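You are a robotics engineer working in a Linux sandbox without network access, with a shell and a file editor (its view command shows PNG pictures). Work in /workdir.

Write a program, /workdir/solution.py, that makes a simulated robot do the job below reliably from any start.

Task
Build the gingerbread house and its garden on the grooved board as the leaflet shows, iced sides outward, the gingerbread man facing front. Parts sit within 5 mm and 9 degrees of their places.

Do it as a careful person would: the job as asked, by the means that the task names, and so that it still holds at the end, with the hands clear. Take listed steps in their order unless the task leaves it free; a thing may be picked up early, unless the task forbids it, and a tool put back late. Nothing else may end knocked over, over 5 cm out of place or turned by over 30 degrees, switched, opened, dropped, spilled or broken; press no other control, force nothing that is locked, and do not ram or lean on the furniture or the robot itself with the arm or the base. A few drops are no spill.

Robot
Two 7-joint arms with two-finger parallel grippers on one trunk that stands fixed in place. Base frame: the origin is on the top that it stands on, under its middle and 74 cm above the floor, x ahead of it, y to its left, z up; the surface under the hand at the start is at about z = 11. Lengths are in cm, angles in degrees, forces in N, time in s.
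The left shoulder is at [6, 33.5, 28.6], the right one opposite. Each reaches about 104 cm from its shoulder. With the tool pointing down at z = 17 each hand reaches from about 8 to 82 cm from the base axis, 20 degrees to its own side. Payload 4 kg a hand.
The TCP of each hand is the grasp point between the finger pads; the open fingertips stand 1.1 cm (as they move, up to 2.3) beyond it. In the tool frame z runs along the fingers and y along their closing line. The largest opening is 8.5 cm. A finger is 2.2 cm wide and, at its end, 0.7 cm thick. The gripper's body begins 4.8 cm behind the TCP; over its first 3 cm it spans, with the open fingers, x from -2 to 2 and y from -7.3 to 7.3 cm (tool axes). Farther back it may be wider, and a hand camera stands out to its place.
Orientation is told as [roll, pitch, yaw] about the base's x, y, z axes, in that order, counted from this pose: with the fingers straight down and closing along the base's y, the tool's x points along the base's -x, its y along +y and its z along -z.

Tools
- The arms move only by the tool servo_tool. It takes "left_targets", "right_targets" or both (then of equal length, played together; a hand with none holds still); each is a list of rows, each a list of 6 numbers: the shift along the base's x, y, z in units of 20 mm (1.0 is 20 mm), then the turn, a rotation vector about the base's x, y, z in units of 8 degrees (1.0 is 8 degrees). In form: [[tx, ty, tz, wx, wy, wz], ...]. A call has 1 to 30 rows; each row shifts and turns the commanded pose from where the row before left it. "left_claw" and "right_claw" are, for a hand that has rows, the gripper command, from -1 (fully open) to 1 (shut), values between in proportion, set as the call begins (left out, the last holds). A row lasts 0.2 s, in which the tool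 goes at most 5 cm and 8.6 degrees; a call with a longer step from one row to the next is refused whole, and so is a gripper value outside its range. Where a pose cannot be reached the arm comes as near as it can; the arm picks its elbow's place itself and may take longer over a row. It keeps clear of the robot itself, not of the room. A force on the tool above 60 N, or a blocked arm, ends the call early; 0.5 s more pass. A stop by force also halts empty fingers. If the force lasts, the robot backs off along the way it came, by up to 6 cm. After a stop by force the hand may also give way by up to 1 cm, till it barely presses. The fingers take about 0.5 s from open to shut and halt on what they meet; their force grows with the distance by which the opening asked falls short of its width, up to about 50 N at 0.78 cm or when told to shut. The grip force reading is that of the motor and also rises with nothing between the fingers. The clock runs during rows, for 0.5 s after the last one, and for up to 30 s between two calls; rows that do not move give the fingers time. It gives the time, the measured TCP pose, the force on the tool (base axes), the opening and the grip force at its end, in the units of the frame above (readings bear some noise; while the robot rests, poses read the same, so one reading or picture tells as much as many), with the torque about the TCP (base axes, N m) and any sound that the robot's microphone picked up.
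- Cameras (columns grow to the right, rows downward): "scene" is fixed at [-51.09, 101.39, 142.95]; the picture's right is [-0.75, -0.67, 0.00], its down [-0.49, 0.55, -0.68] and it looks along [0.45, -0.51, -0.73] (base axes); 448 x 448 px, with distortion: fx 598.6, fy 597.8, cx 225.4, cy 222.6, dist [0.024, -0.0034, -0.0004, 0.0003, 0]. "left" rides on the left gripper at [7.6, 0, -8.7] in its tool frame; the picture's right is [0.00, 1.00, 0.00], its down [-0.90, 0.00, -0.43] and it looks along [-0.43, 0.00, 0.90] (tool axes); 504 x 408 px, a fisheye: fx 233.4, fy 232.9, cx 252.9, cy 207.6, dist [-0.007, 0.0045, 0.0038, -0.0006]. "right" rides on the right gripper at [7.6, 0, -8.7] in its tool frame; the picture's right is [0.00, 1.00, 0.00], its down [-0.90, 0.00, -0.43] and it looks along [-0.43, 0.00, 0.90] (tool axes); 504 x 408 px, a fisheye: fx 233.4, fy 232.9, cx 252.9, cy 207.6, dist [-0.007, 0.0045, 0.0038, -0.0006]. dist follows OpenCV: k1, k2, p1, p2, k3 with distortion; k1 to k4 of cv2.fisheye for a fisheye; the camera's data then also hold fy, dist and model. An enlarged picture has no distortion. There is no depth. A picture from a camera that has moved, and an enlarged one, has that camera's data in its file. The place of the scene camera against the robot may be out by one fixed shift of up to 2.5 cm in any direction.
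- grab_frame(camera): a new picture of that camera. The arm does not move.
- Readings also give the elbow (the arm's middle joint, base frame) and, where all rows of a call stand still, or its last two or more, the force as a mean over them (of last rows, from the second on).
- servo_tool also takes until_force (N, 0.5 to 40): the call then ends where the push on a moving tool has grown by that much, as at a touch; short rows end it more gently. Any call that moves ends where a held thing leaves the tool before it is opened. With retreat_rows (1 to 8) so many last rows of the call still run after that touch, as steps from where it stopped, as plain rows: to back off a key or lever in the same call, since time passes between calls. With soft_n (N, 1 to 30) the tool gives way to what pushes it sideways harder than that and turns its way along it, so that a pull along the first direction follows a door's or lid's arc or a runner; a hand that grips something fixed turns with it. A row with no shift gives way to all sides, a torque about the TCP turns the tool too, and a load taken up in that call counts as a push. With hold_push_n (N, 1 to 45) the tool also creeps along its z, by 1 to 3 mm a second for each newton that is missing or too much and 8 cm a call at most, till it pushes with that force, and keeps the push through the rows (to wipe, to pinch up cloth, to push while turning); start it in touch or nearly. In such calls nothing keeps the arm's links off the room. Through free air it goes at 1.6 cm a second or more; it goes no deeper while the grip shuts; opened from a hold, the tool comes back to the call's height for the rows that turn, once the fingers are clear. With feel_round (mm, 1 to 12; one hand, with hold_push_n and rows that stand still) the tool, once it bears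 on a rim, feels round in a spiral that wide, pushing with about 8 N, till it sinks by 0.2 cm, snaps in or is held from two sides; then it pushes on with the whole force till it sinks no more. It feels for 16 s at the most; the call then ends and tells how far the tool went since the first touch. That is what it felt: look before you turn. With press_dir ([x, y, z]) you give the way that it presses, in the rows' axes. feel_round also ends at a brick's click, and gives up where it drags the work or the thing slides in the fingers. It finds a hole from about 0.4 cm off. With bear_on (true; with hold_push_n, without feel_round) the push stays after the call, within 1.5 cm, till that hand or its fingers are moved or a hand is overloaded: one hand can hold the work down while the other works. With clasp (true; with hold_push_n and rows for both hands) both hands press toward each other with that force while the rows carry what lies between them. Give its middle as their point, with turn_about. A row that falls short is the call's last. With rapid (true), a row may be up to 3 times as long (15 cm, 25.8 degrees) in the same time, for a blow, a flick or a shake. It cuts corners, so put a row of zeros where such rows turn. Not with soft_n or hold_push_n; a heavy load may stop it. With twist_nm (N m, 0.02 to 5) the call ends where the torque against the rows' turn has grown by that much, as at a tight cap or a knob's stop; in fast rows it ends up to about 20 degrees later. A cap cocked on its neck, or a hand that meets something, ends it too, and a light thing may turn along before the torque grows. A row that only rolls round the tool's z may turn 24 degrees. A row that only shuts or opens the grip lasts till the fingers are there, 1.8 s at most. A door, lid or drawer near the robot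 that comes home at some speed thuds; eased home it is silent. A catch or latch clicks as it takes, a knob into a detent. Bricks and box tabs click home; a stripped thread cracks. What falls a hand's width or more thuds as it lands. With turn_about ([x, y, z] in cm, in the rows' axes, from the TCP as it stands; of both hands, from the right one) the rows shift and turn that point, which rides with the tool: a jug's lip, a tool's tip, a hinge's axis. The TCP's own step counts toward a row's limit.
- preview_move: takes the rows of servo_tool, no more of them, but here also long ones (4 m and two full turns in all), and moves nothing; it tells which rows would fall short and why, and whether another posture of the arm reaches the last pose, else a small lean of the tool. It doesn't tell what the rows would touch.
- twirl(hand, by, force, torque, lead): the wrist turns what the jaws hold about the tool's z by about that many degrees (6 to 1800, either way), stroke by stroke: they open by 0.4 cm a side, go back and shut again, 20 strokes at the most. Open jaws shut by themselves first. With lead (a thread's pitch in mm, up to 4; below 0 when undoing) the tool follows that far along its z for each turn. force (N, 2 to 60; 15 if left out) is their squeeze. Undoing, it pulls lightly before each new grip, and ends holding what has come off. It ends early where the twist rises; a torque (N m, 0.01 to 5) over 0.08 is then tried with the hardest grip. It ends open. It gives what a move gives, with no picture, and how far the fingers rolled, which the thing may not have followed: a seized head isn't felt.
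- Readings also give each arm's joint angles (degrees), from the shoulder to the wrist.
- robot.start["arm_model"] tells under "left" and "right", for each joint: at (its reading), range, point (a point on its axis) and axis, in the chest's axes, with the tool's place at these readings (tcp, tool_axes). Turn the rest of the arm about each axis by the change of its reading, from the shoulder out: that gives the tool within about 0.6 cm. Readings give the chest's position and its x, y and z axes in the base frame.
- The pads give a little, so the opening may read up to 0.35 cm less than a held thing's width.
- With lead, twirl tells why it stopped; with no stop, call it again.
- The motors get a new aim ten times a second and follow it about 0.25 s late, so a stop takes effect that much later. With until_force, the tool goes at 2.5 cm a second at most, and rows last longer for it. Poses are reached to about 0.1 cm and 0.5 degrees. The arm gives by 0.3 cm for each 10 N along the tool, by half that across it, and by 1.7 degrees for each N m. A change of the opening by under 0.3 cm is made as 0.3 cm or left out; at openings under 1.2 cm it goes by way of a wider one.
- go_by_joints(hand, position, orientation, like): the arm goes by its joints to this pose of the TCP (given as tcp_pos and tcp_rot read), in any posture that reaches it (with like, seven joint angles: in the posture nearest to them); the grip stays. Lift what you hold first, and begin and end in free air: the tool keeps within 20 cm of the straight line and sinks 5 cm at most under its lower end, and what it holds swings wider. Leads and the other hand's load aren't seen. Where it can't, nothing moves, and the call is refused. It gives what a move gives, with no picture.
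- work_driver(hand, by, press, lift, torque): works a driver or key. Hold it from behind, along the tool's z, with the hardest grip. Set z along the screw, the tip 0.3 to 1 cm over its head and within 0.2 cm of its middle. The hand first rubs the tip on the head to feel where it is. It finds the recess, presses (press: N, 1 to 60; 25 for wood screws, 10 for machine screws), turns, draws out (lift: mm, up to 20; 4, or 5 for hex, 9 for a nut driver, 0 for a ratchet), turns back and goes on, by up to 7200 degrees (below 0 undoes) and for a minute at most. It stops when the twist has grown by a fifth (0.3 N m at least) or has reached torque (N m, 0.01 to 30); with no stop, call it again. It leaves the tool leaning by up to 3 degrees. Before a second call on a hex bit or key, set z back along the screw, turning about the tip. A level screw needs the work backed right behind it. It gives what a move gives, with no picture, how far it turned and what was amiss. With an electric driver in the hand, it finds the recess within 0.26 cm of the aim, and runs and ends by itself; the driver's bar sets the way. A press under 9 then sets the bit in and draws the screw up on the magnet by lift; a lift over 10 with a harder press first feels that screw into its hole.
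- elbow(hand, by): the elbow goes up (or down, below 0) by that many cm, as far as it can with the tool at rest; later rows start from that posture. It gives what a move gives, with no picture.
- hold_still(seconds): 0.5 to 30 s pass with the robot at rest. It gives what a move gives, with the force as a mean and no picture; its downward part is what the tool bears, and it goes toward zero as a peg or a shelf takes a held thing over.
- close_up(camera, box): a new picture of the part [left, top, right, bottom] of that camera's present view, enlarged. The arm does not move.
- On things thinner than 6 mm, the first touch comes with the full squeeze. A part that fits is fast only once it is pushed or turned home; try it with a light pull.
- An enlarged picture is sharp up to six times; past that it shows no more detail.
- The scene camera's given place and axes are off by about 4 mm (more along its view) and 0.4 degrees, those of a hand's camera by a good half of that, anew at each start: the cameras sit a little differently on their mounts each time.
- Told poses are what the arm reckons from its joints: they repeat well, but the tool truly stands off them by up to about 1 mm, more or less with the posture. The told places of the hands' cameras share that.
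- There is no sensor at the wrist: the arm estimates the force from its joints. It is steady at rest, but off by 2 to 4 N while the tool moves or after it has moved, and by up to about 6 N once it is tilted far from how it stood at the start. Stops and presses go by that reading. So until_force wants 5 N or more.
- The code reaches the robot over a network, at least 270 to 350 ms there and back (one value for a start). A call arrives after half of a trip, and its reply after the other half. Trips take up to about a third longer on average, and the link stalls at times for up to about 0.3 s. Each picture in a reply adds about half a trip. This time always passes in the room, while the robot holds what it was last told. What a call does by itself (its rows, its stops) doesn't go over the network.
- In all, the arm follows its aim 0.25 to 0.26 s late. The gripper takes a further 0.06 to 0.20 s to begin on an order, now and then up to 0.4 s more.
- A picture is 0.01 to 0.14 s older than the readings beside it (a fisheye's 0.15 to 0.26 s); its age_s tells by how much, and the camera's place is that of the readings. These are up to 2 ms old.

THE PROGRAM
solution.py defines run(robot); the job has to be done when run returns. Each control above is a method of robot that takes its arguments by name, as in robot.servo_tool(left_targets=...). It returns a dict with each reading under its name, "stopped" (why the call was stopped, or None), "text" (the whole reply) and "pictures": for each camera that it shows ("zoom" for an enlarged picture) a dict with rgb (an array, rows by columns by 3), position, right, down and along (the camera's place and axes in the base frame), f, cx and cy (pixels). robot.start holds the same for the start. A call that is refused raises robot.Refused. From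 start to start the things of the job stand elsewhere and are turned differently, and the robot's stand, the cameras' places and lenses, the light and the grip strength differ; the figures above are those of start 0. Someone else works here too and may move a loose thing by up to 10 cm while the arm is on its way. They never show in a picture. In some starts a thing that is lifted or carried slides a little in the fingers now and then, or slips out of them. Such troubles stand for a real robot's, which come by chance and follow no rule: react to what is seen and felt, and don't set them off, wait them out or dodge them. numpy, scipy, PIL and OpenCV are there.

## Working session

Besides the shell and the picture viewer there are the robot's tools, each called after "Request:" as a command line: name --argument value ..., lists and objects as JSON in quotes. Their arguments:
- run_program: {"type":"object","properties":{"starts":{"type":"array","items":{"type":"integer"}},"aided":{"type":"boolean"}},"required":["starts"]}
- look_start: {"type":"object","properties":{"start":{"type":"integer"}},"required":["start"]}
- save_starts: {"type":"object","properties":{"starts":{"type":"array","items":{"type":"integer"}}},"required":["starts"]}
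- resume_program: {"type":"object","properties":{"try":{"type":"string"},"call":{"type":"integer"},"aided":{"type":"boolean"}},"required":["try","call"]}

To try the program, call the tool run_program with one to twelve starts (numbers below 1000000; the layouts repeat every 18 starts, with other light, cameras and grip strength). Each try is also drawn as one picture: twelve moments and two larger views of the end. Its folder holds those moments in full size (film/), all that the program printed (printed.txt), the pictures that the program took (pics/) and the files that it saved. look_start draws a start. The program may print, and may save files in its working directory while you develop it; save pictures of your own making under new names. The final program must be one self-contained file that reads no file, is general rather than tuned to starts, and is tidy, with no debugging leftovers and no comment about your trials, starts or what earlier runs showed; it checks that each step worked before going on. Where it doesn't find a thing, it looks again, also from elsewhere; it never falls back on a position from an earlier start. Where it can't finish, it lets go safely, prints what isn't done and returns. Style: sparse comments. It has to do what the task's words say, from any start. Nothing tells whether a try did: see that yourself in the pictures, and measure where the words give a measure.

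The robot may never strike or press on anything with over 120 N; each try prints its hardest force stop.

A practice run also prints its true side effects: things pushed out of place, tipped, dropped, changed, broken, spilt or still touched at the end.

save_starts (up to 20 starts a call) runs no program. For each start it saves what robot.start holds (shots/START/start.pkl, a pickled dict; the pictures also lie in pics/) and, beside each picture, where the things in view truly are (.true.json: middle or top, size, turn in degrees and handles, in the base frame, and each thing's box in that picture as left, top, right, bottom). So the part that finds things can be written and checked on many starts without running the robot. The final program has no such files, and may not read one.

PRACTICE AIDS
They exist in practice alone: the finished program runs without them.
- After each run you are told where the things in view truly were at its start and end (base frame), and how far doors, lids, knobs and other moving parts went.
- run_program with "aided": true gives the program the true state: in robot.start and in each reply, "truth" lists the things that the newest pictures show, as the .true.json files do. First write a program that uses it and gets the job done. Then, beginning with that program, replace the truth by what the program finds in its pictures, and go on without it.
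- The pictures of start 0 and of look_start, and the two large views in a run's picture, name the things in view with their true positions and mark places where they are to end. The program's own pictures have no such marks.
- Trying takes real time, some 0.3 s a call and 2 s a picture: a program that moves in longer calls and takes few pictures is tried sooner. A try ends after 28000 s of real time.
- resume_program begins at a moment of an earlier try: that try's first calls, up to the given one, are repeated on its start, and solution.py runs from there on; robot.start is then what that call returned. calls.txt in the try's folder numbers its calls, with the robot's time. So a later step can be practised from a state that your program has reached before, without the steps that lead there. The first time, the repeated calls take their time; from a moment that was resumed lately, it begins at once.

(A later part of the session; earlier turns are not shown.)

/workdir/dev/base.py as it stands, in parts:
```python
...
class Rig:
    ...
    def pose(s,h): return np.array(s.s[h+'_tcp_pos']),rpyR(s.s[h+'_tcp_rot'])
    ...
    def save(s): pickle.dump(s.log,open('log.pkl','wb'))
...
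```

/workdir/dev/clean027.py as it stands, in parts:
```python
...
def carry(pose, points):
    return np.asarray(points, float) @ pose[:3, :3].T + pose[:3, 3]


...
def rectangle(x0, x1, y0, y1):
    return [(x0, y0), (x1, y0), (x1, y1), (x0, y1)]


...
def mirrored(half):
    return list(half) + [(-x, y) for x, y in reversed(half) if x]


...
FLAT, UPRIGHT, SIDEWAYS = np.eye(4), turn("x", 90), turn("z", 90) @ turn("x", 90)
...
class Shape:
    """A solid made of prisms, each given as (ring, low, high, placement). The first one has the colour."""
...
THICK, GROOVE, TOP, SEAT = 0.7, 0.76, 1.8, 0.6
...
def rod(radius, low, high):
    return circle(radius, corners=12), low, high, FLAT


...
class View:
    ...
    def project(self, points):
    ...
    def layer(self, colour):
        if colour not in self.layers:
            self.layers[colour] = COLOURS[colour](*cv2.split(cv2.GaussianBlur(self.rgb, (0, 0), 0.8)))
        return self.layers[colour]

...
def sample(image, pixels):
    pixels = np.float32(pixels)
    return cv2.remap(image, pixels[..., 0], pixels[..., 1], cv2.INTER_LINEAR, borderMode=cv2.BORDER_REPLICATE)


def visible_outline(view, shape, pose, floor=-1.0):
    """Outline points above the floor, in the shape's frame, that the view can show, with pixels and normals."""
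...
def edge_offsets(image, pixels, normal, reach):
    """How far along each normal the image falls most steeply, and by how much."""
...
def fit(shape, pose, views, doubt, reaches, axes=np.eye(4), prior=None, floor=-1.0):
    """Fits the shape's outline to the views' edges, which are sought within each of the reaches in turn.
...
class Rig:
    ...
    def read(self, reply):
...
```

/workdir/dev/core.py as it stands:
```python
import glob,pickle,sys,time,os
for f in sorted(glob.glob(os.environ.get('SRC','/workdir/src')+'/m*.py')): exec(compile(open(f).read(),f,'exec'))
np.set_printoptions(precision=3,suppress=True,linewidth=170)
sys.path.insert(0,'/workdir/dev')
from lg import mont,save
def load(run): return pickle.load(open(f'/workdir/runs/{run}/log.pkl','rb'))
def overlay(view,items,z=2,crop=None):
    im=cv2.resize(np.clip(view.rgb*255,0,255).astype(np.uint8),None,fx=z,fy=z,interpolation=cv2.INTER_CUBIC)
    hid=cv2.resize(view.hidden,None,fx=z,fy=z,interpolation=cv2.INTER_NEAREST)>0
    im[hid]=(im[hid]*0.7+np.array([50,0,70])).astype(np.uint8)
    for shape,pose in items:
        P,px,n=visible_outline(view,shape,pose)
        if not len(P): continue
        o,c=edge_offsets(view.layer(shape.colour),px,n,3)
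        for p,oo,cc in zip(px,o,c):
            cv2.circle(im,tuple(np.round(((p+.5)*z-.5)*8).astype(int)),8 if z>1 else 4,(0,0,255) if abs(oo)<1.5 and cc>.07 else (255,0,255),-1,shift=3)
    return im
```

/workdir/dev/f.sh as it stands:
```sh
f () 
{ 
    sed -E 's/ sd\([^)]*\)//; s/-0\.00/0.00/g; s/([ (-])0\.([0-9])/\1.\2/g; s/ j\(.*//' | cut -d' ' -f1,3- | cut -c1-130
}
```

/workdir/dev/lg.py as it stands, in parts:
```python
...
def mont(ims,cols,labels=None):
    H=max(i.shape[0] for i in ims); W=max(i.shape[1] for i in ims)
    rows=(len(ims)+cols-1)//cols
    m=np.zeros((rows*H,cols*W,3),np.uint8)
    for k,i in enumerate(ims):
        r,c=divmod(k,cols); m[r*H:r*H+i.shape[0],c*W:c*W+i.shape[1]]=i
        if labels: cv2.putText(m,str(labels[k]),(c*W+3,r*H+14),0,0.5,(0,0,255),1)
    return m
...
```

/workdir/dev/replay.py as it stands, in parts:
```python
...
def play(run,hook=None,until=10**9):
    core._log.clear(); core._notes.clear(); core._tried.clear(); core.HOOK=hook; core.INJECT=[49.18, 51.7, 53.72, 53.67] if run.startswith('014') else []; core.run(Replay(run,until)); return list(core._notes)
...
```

View /workdir/dev/a.png

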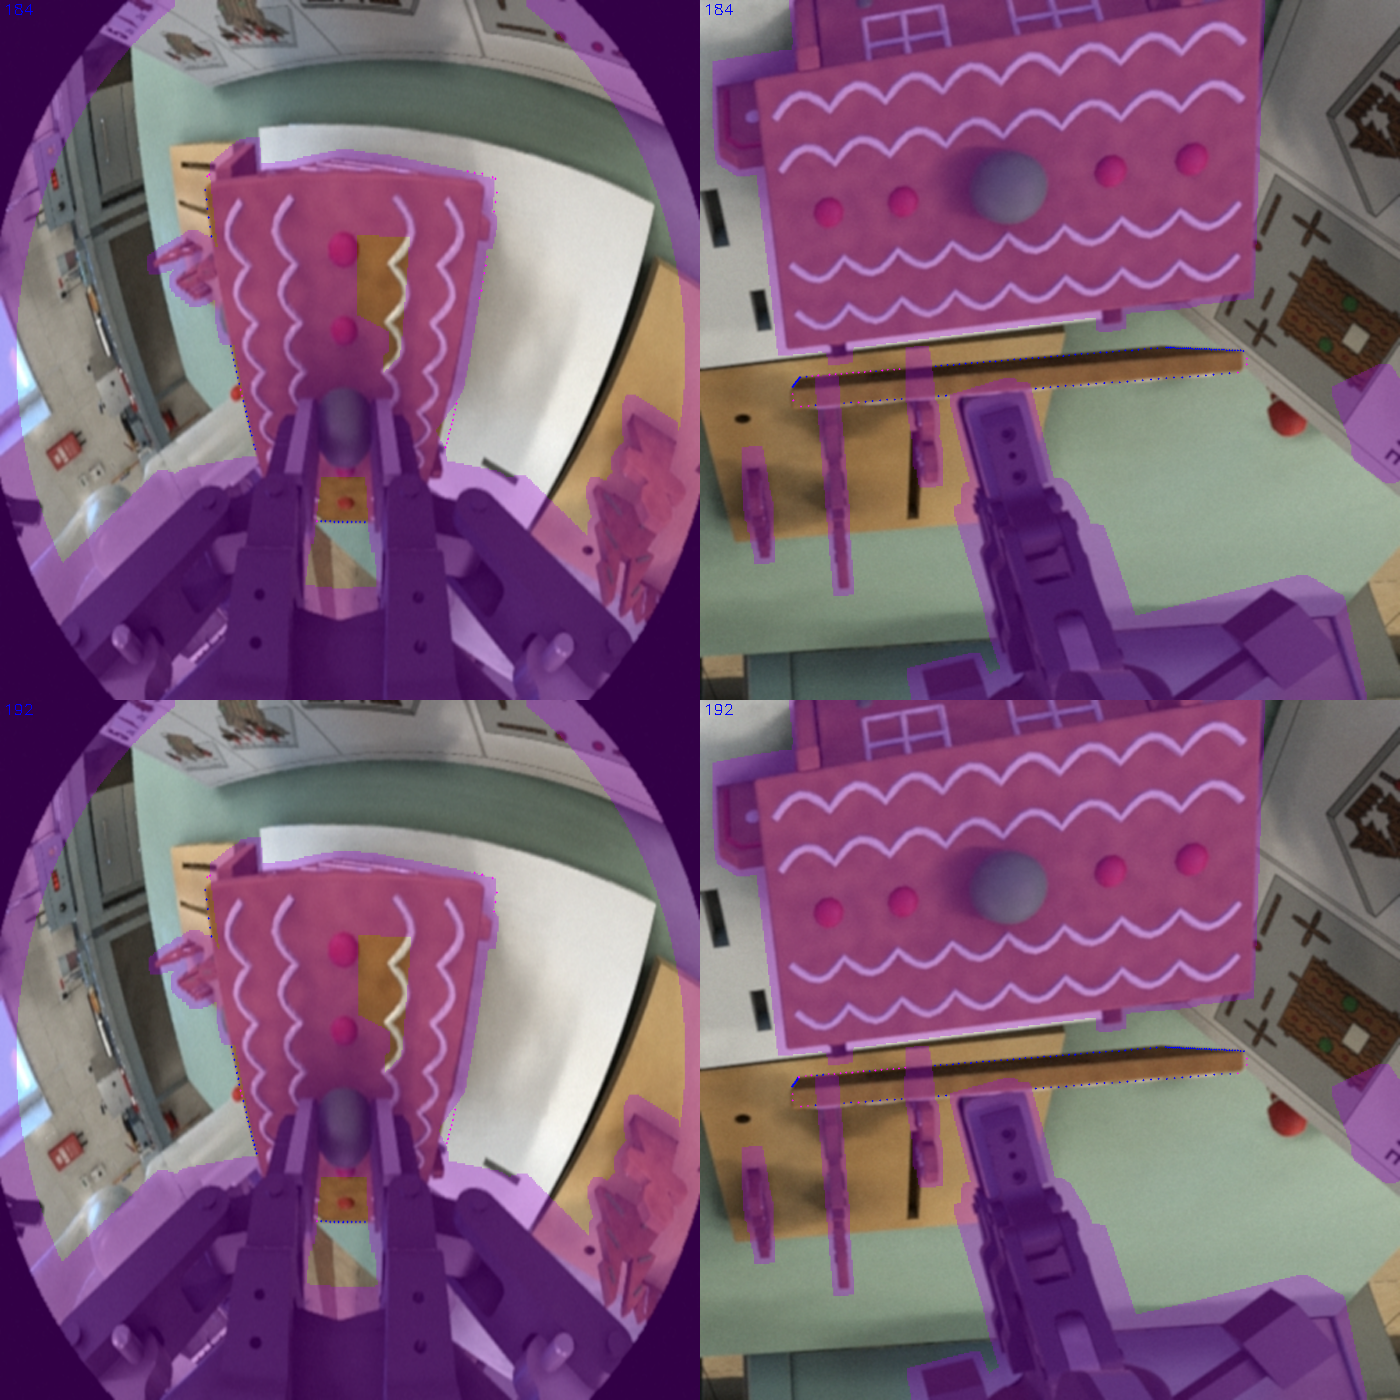

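```bash
cd /workdir; source dev/f.sh; K=roof python3 dev/replay.py 031_start3026 inspect,hover,released 150 200 p | grep "inspect\|hover\|released\|register" | f
```

```text
151 register left 356/356 (.02 -.13 -.06)(-.1 -.0 .0)
152 released door 46/50 (-.05 -.01 -.21)(.5 .3 -.5) T biscuit d(.05 .01 .26) y1 t0
162 register left 147/147 (.02 -.18 .03)(-.0 -.0 -.0)
163 inspect 226/292 (.18 -.09 .02)(-.1 .9 .1) T roof pane(.19 -.06 .19) y-0 t12 g2.09/3.5
165 register left 120/120 (.03 -.14 .01)(-.0 .0 .1)
166 hover 215/232 (.02 -.02 .07)(-.2 -1.1 -.2) T roof pane(.03 -.03 .23) y-0 t39 g2.09/4.3 L216
170 register left 141/141 (.05 -.14 .04)(-.0 .1 .1)
171 released roof 175/178 (.08 -.10 -.02)(-.1 -.6 -.0) T roof pane(.03 -.08 .15) y0 t40
184 register right 84/84 (-.04 -.01 .03)(.0 -.0 -.0)
185 register left 358/358 (.03 -.15 -.08)(-.0 .1 .0)
186 inspect 178/292 (-.18 -.19 -.08)(-.0 -2.7 .3) g2.09/3.9
188 register right 140/140 (.00 .00 .04)(.0 .0 -.1)
189 hover 78/242 (.01 .09 -.06)(-.2 .1 .0) g2.09/4.1 L101
193 register right 174/174 (.00 .03 .05)(.1 .0 -.1)
194 released roof 67/69 (-.02 -.02 -.15)(-.2 -1.4 -1.3)
```

View /workdir/dev/a.png

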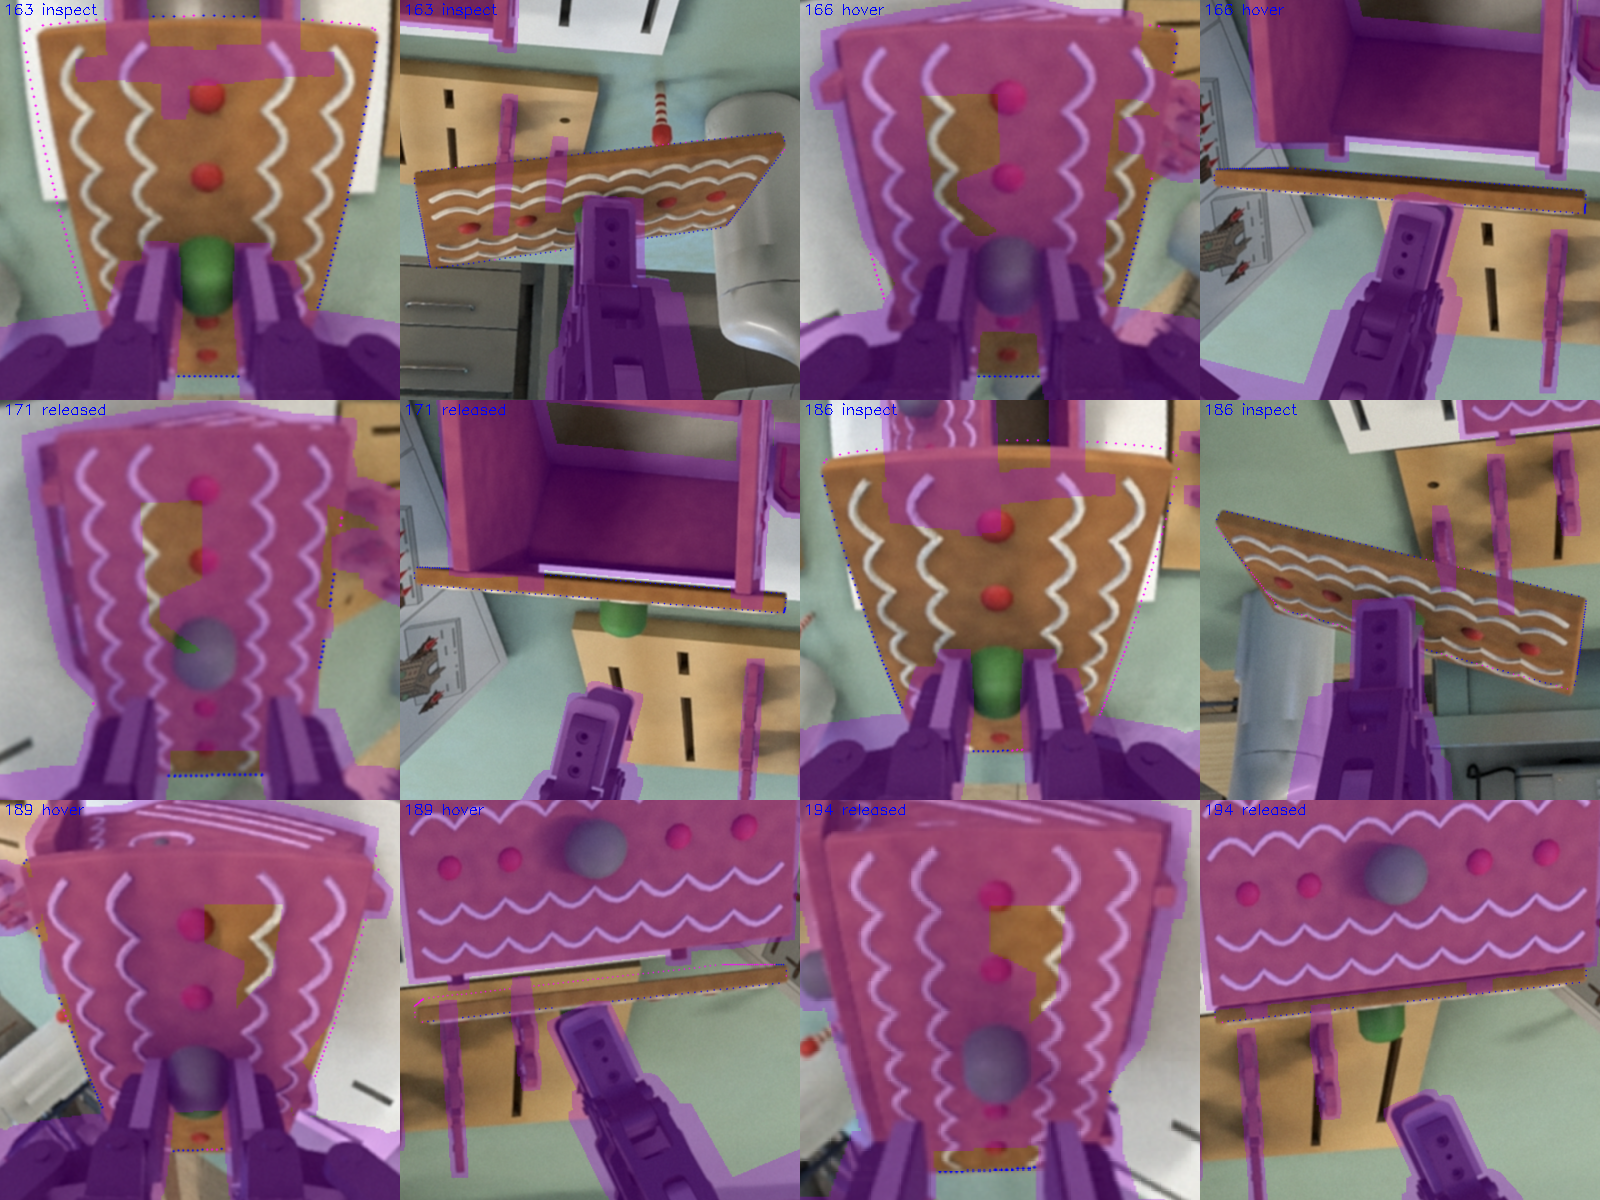

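```bash
cd /workdir; cat > dev/z2.py <<'EOF'
from replay import *
items=[]
def hook(tag,*a):
    if tag in('inspect','hover') and a[0].part.kind=='roof': items.append((tag,a[0],list(a[1]),a[2],a[3],[v.pose.copy() for v in a[1]],[v.hidden.copy() for v in a[1]]))
for run in('031_start3026','031_start94'): play(run,hook,200)
ims=[];names=[]
for tag,plan,views,seen,ref,poses,hid in items:
    if tag!='inspect': continue
    for v,p,z in zip(views,poses,(0.7,0.7)):
        v.pose=p; s=26
        xs=np.arange(-5.5,5.5,1/s); ys=np.arange(-8.5,8.5,1/s); g=np.stack(np.meshgrid(xs,ys,z),-1)[:,:,0]
        im=(sample(v.rgb,v.project(carry(seen.pose,g)))*255).astype(np.uint8).copy()
        cv2.rectangle(im,(round((5.5-4.35)*s),round(s)),(round((5.5+4.35)*s),round(16*s)),(0,0,255),1)
        ims.append(cv2.resize(im,None,fx=1.4,fy=1.4)); names.append(tag)
save('dev/a.png',mont(ims,4,names))
EOF
python3 dev/z2.py
```

```text
placed 7
placed 7
```

View /workdir/dev/a.png

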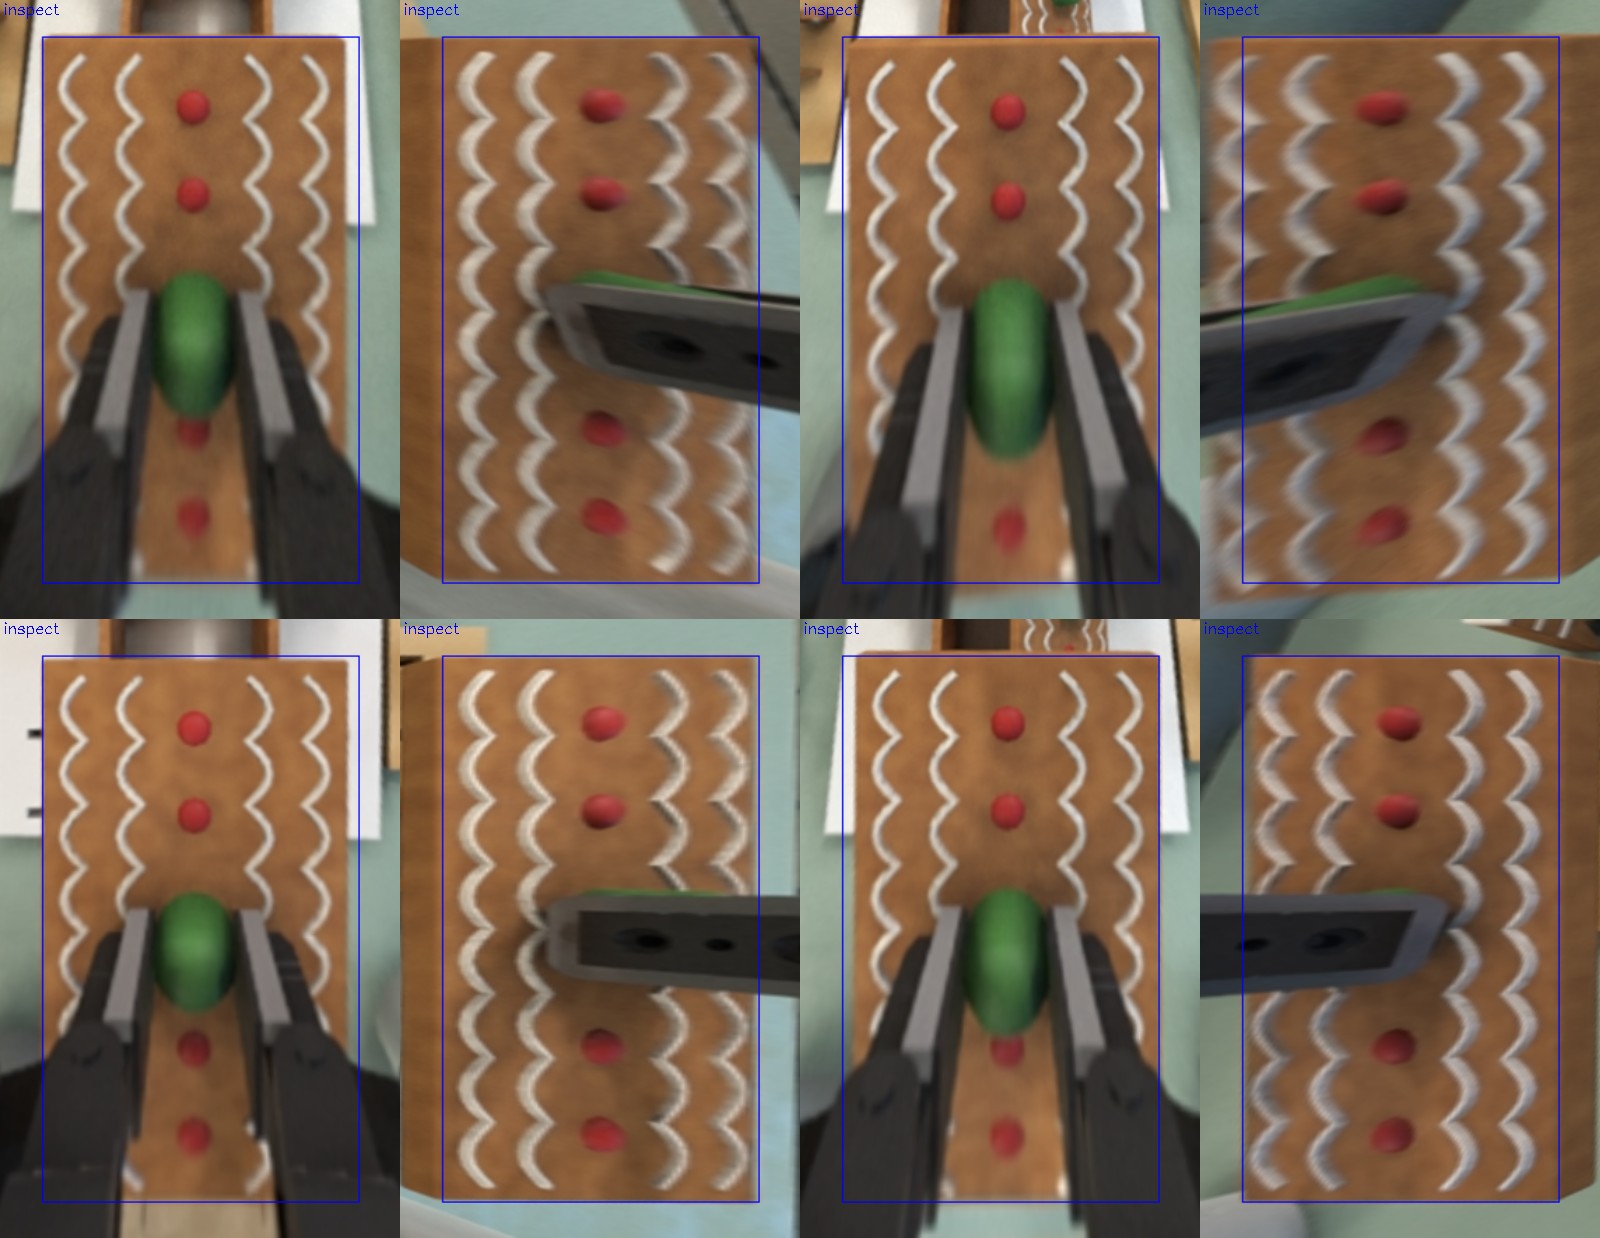

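```bash
cd /workdir; cat > dev/z3.py <<'EOF'
from replay import *
import copy
items=[]
def hook(tag,*a):
    if tag in('inspect','hover') and a[0].part.kind=='roof': items.append((tag,a[0].grasp,[copy.copy(v) for v in a[1]],a[2].pose,a[3]))
for run in('031_start3026','031_start94'): play(run,hook,200)
def model(a,b,l=7.5,t=.7,c=0):
    half=[(b,0),(a,t)] if not c else [(b-c,0),(b,c),(a,t-c),(a-c,t)]
    return Shape([(mirrored(half),-l,l,UPRIGHT),rod(1.05,THICK,2.3)],'biscuit')
for p in [(4.35,4.35),(4.25,4.25),(4.2,4.2),(4.15,4.15),(4.2,4.35),(4.15,4.35),(4.2,4.2,7.45),(4.15,4.15,7.45),(4.2,4.35,7.45),(4.2,4.2,7.45,.65),(4.2,4.2,7.45,.8),(4.35,4.35,7.5,.7,.2),(4.25,4.25,7.5,.7,.1)]:
    sh=model(*p); out=[];tight=[]
    for tag,g,views,pose,ref in items:
        s=max((fit(sh,ref,views,g.play*[1,1,1,1,3,1],[.6,.35,.25,.17,.12][k:],g.pose,ref) for k in(0,2)),key=merit); out.append(s.share)
        e=[]
        for v in views:
            P_,px,n=visible_outline(v,sh,s.pose); o,c=edge_offsets(v.layer('biscuit'),px,n,4); e+=list(np.minimum(np.abs(o),2.5)[c>.07])
        tight.append(np.mean(e))
    print(p,np.round(out,2),round(np.mean(out),3),round(np.mean(tight),3))
EOF
python3 dev/z3.py; grep -o '"name": "roof panel"[^}]*' shots/0/pics/*scene.true.json | head -2; grep -n "4\.35\|8\.7" src/*.py
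```

```text
placed 7
placed 7
(4.35, 4.35) [0.77 0.93 0.61 0.67 0.79 0.84 0.78 0.94] 0.792 0.788
(4.25, 4.25) [0.81 0.94 0.76 0.79 0.77 0.85 0.79 0.94] 0.833 0.806
(4.2, 4.2) [0.85 0.95 0.8  0.44 0.86 0.85 0.81 0.95] 0.815 0.775
(4.15, 4.15) [0.94 0.95 0.91 0.48 0.88 0.85 0.91 0.96] 0.86 0.74
(4.2, 4.35) [0.8  0.95 0.74 0.45 0.83 0.85 0.76 0.94] 0.788 0.77
(4.15, 4.35) [0.78 0.94 0.87 0.44 0.83 0.85 0.73 0.95] 0.799 0.796
(4.2, 4.2, 7.45) [0.88 0.95 0.8  0.71 0.98 0.97 0.93 0.95] 0.897 0.634
(4.15, 4.15, 7.45) [0.95 0.96 0.9  0.37 0.95 0.95 0.94 0.95] 0.872 0.578
(4.2, 4.35, 7.45) [0.8  0.96 0.75 0.44 0.97 0.95 0.8  0.95] 0.828 0.724
(4.2, 4.2, 7.45, 0.65) [0.91 0.96 0.83 0.71 0.97 0.98 0.93 0.96] 0.908 0.517
(4.2, 4.2, 7.45, 0.8) [0.79 0.87 0.75 0.39 0.94 0.95 0.82 0.86] 0.796 0.803
(4.35, 4.35, 7.5, 0.7, 0.2) [0.81 0.94 0.79 0.6  0.78 0.84 0.77 0.94] 0.809 0.794
(4.25, 4.25, 7.5, 0.7, 0.1) [0.79 0.94 0.83 0.74 0.87 0.84 0.79 0.95] 0.845 0.738
"name": "roof panel", "centre": [36.2, 48.7, 1.3], "size": [8.7, 15.0, 2.6], "yaw": -36.0, "tilt": 0, "foot_top_z": [0.0, 2.6], "box": [96, 293, 151, 328]
src/m1_shapes.py:181:    "roof": Shape([box(-4.35, 4.35, -7.5, 7.5, 0.0, THICK), rod(1.05, THICK, 2.3)], "biscuit"),
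src/m1_shapes.py:191:    "roof": Slab(slot(0, 0, 8.7, 15.0), THICK, "biscuit"),
src/m2_vision.py:5:MOUNT = shift(7.57, 0.0, -8.73) @ turn("y", -25.49) @ turn("z", 90)
```

```bash
cd /workdir; python3 - <<'EOF'
s=open('dev/z3.py').read()
i=s.index('for p in ['); j=s.index(']:',i)
s=s[:i]+'for p in [(a,a,l,t) for a in(4.12,4.17,4.22) for l in(7.4,7.45) for t in(.55,.6,.65,.7)'+s[j:]
open('dev/z4.py','w').write(s)
EOF
python3 dev/z4.py
```

```text
placed 7
placed 7
(4.12, 4.12, 7.4, 0.55) [0.97 0.94 0.86 0.63 0.98 0.91 0.93 0.9 ] 0.89 0.585
(4.12, 4.12, 7.4, 0.6) [0.96 0.99 0.88 0.65 0.99 0.98 0.94 0.94] 0.914 0.512
(4.12, 4.12, 7.4, 0.65) [0.97 0.98 0.9  0.67 0.99 0.96 0.94 0.94] 0.917 0.446
(4.12, 4.12, 7.4, 0.7) [0.95 0.95 0.89 0.36 0.98 0.97 0.94 0.93] 0.873 0.478
(4.12, 4.12, 7.45, 0.55) [0.96 0.95 0.89 0.62 0.93 0.91 0.94 0.92] 0.89 0.51
(4.12, 4.12, 7.45, 0.6) [0.95 1.   0.9  0.66 0.94 0.94 0.94 0.94] 0.909 0.437
(4.12, 4.12, 7.45, 0.65) [0.93 0.98 0.9  0.64 0.95 0.96 0.94 0.94] 0.906 0.413
(4.12, 4.12, 7.45, 0.7) [0.92 0.98 0.89 0.36 0.95 0.95 0.93 0.92] 0.863 0.516
(4.17, 4.17, 7.4, 0.55) [0.96 0.93 0.91 0.65 0.98 0.94 0.94 0.92] 0.905 0.558
(4.17, 4.17, 7.4, 0.6) [0.96 0.97 0.92 0.7  0.99 0.98 0.93 0.94] 0.924 0.493
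(4.17, 4.17, 7.4, 0.65) [0.95 0.96 0.9  0.72 0.99 0.96 0.93 0.95] 0.92 0.454
(4.17, 4.17, 7.4, 0.7) [0.96 0.95 0.89 0.73 0.99 0.98 0.93 0.95] 0.922 0.512
(4.17, 4.17, 7.45, 0.55) [0.95 0.95 0.89 0.65 0.95 0.95 0.93 0.95] 0.903 0.453
(4.17, 4.17, 7.45, 0.6) [0.94 0.98 0.89 0.71 0.96 0.96 0.93 0.95] 0.914 0.41
(4.17, 4.17, 7.45, 0.65) [0.96 0.96 0.9  0.74 0.96 0.97 0.93 0.97] 0.924 0.439
(4.17, 4.17, 7.45, 0.7) [0.95 0.96 0.89 0.73 0.96 0.96 0.93 0.96] 0.917 0.563
(4.22, 4.22, 7.4, 0.55) [0.92 0.94 0.88 0.66 0.99 0.94 0.91 0.92] 0.895 0.654
(4.22, 4.22, 7.4, 0.6) [0.88 0.96 0.81 0.71 0.97 0.96 0.91 0.93] 0.894 0.606
(4.22, 4.22, 7.4, 0.65) [0.85 0.95 0.78 0.68 0.99 0.96 0.89 0.94] 0.881 0.578
(4.22, 4.22, 7.4, 0.7) [0.82 0.94 0.77 0.42 0.98 0.96 0.82 0.94] 0.832 0.63
(4.22, 4.22, 7.45, 0.55) [0.9  0.95 0.77 0.65 0.97 0.95 0.92 0.94] 0.881 0.563
(4.22, 4.22, 7.45, 0.6) [0.88 0.97 0.75 0.69 0.98 0.96 0.92 0.95] 0.888 0.545
(4.22, 4.22, 7.45, 0.65) [0.8  0.95 0.79 0.68 0.96 0.97 0.86 0.95] 0.872 0.556
(4.22, 4.22, 7.45, 0.7) [0.79 0.96 0.77 0.83 0.95 0.95 0.81 0.94] 0.874 0.688
```

```bash
cd /workdir; ls; ls dev | head -100; cmp solution.py dev/clean027.py && echo same
```

```text
__pycache__
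dev
pics
runs
shots
solution.py
src
start0
a.png
a1.png
b.png
base.py
c.png
clean.py
clean027.py
cmp.py
core.py
cp.py
e027.txt
e028.txt
e1.py
e2.py
e3.py
ed.py
ends.py
exp_ladder.py
exp_levels.py
exp_picks.py
f.sh
fin.py
g1.py
g2.py
g3.py
g4.py
g5.py
kin.py
lastz.py
layouts.json
lg.py
m_left0.png
m_left1.png
m_right0.png
m_right1.png
m_scene0.png
m_scene1.png
mk.sh
mont.py
old013
old014
old019
old020
old021
old025
old026
old027
pn.py
pp.py
r1.py
r2.py
r3.py
rect.py
replay.py
s1.py
s10.out
s10.py
s11.py
s12.py
s13.py
s14.py
s15.py
s16.py
s17.py
s2.py
s3.py
s4.py
s5.py
s6.py
s7.py
s8.py
s9.py
scenes.pkl
survey.py
t.py
t1.py
t10.py
t2.py
t3.py
t4.py
t5.py
t6.py
t7.py
t8.py
t9.py
u1.py
u2.py
u20.py
u21.pkl
u21.py
u22.py
u3.py
u4.py
u5.py
u6.py
u7.py
u8.py
u9.py
v1.py
v2.py
same
```

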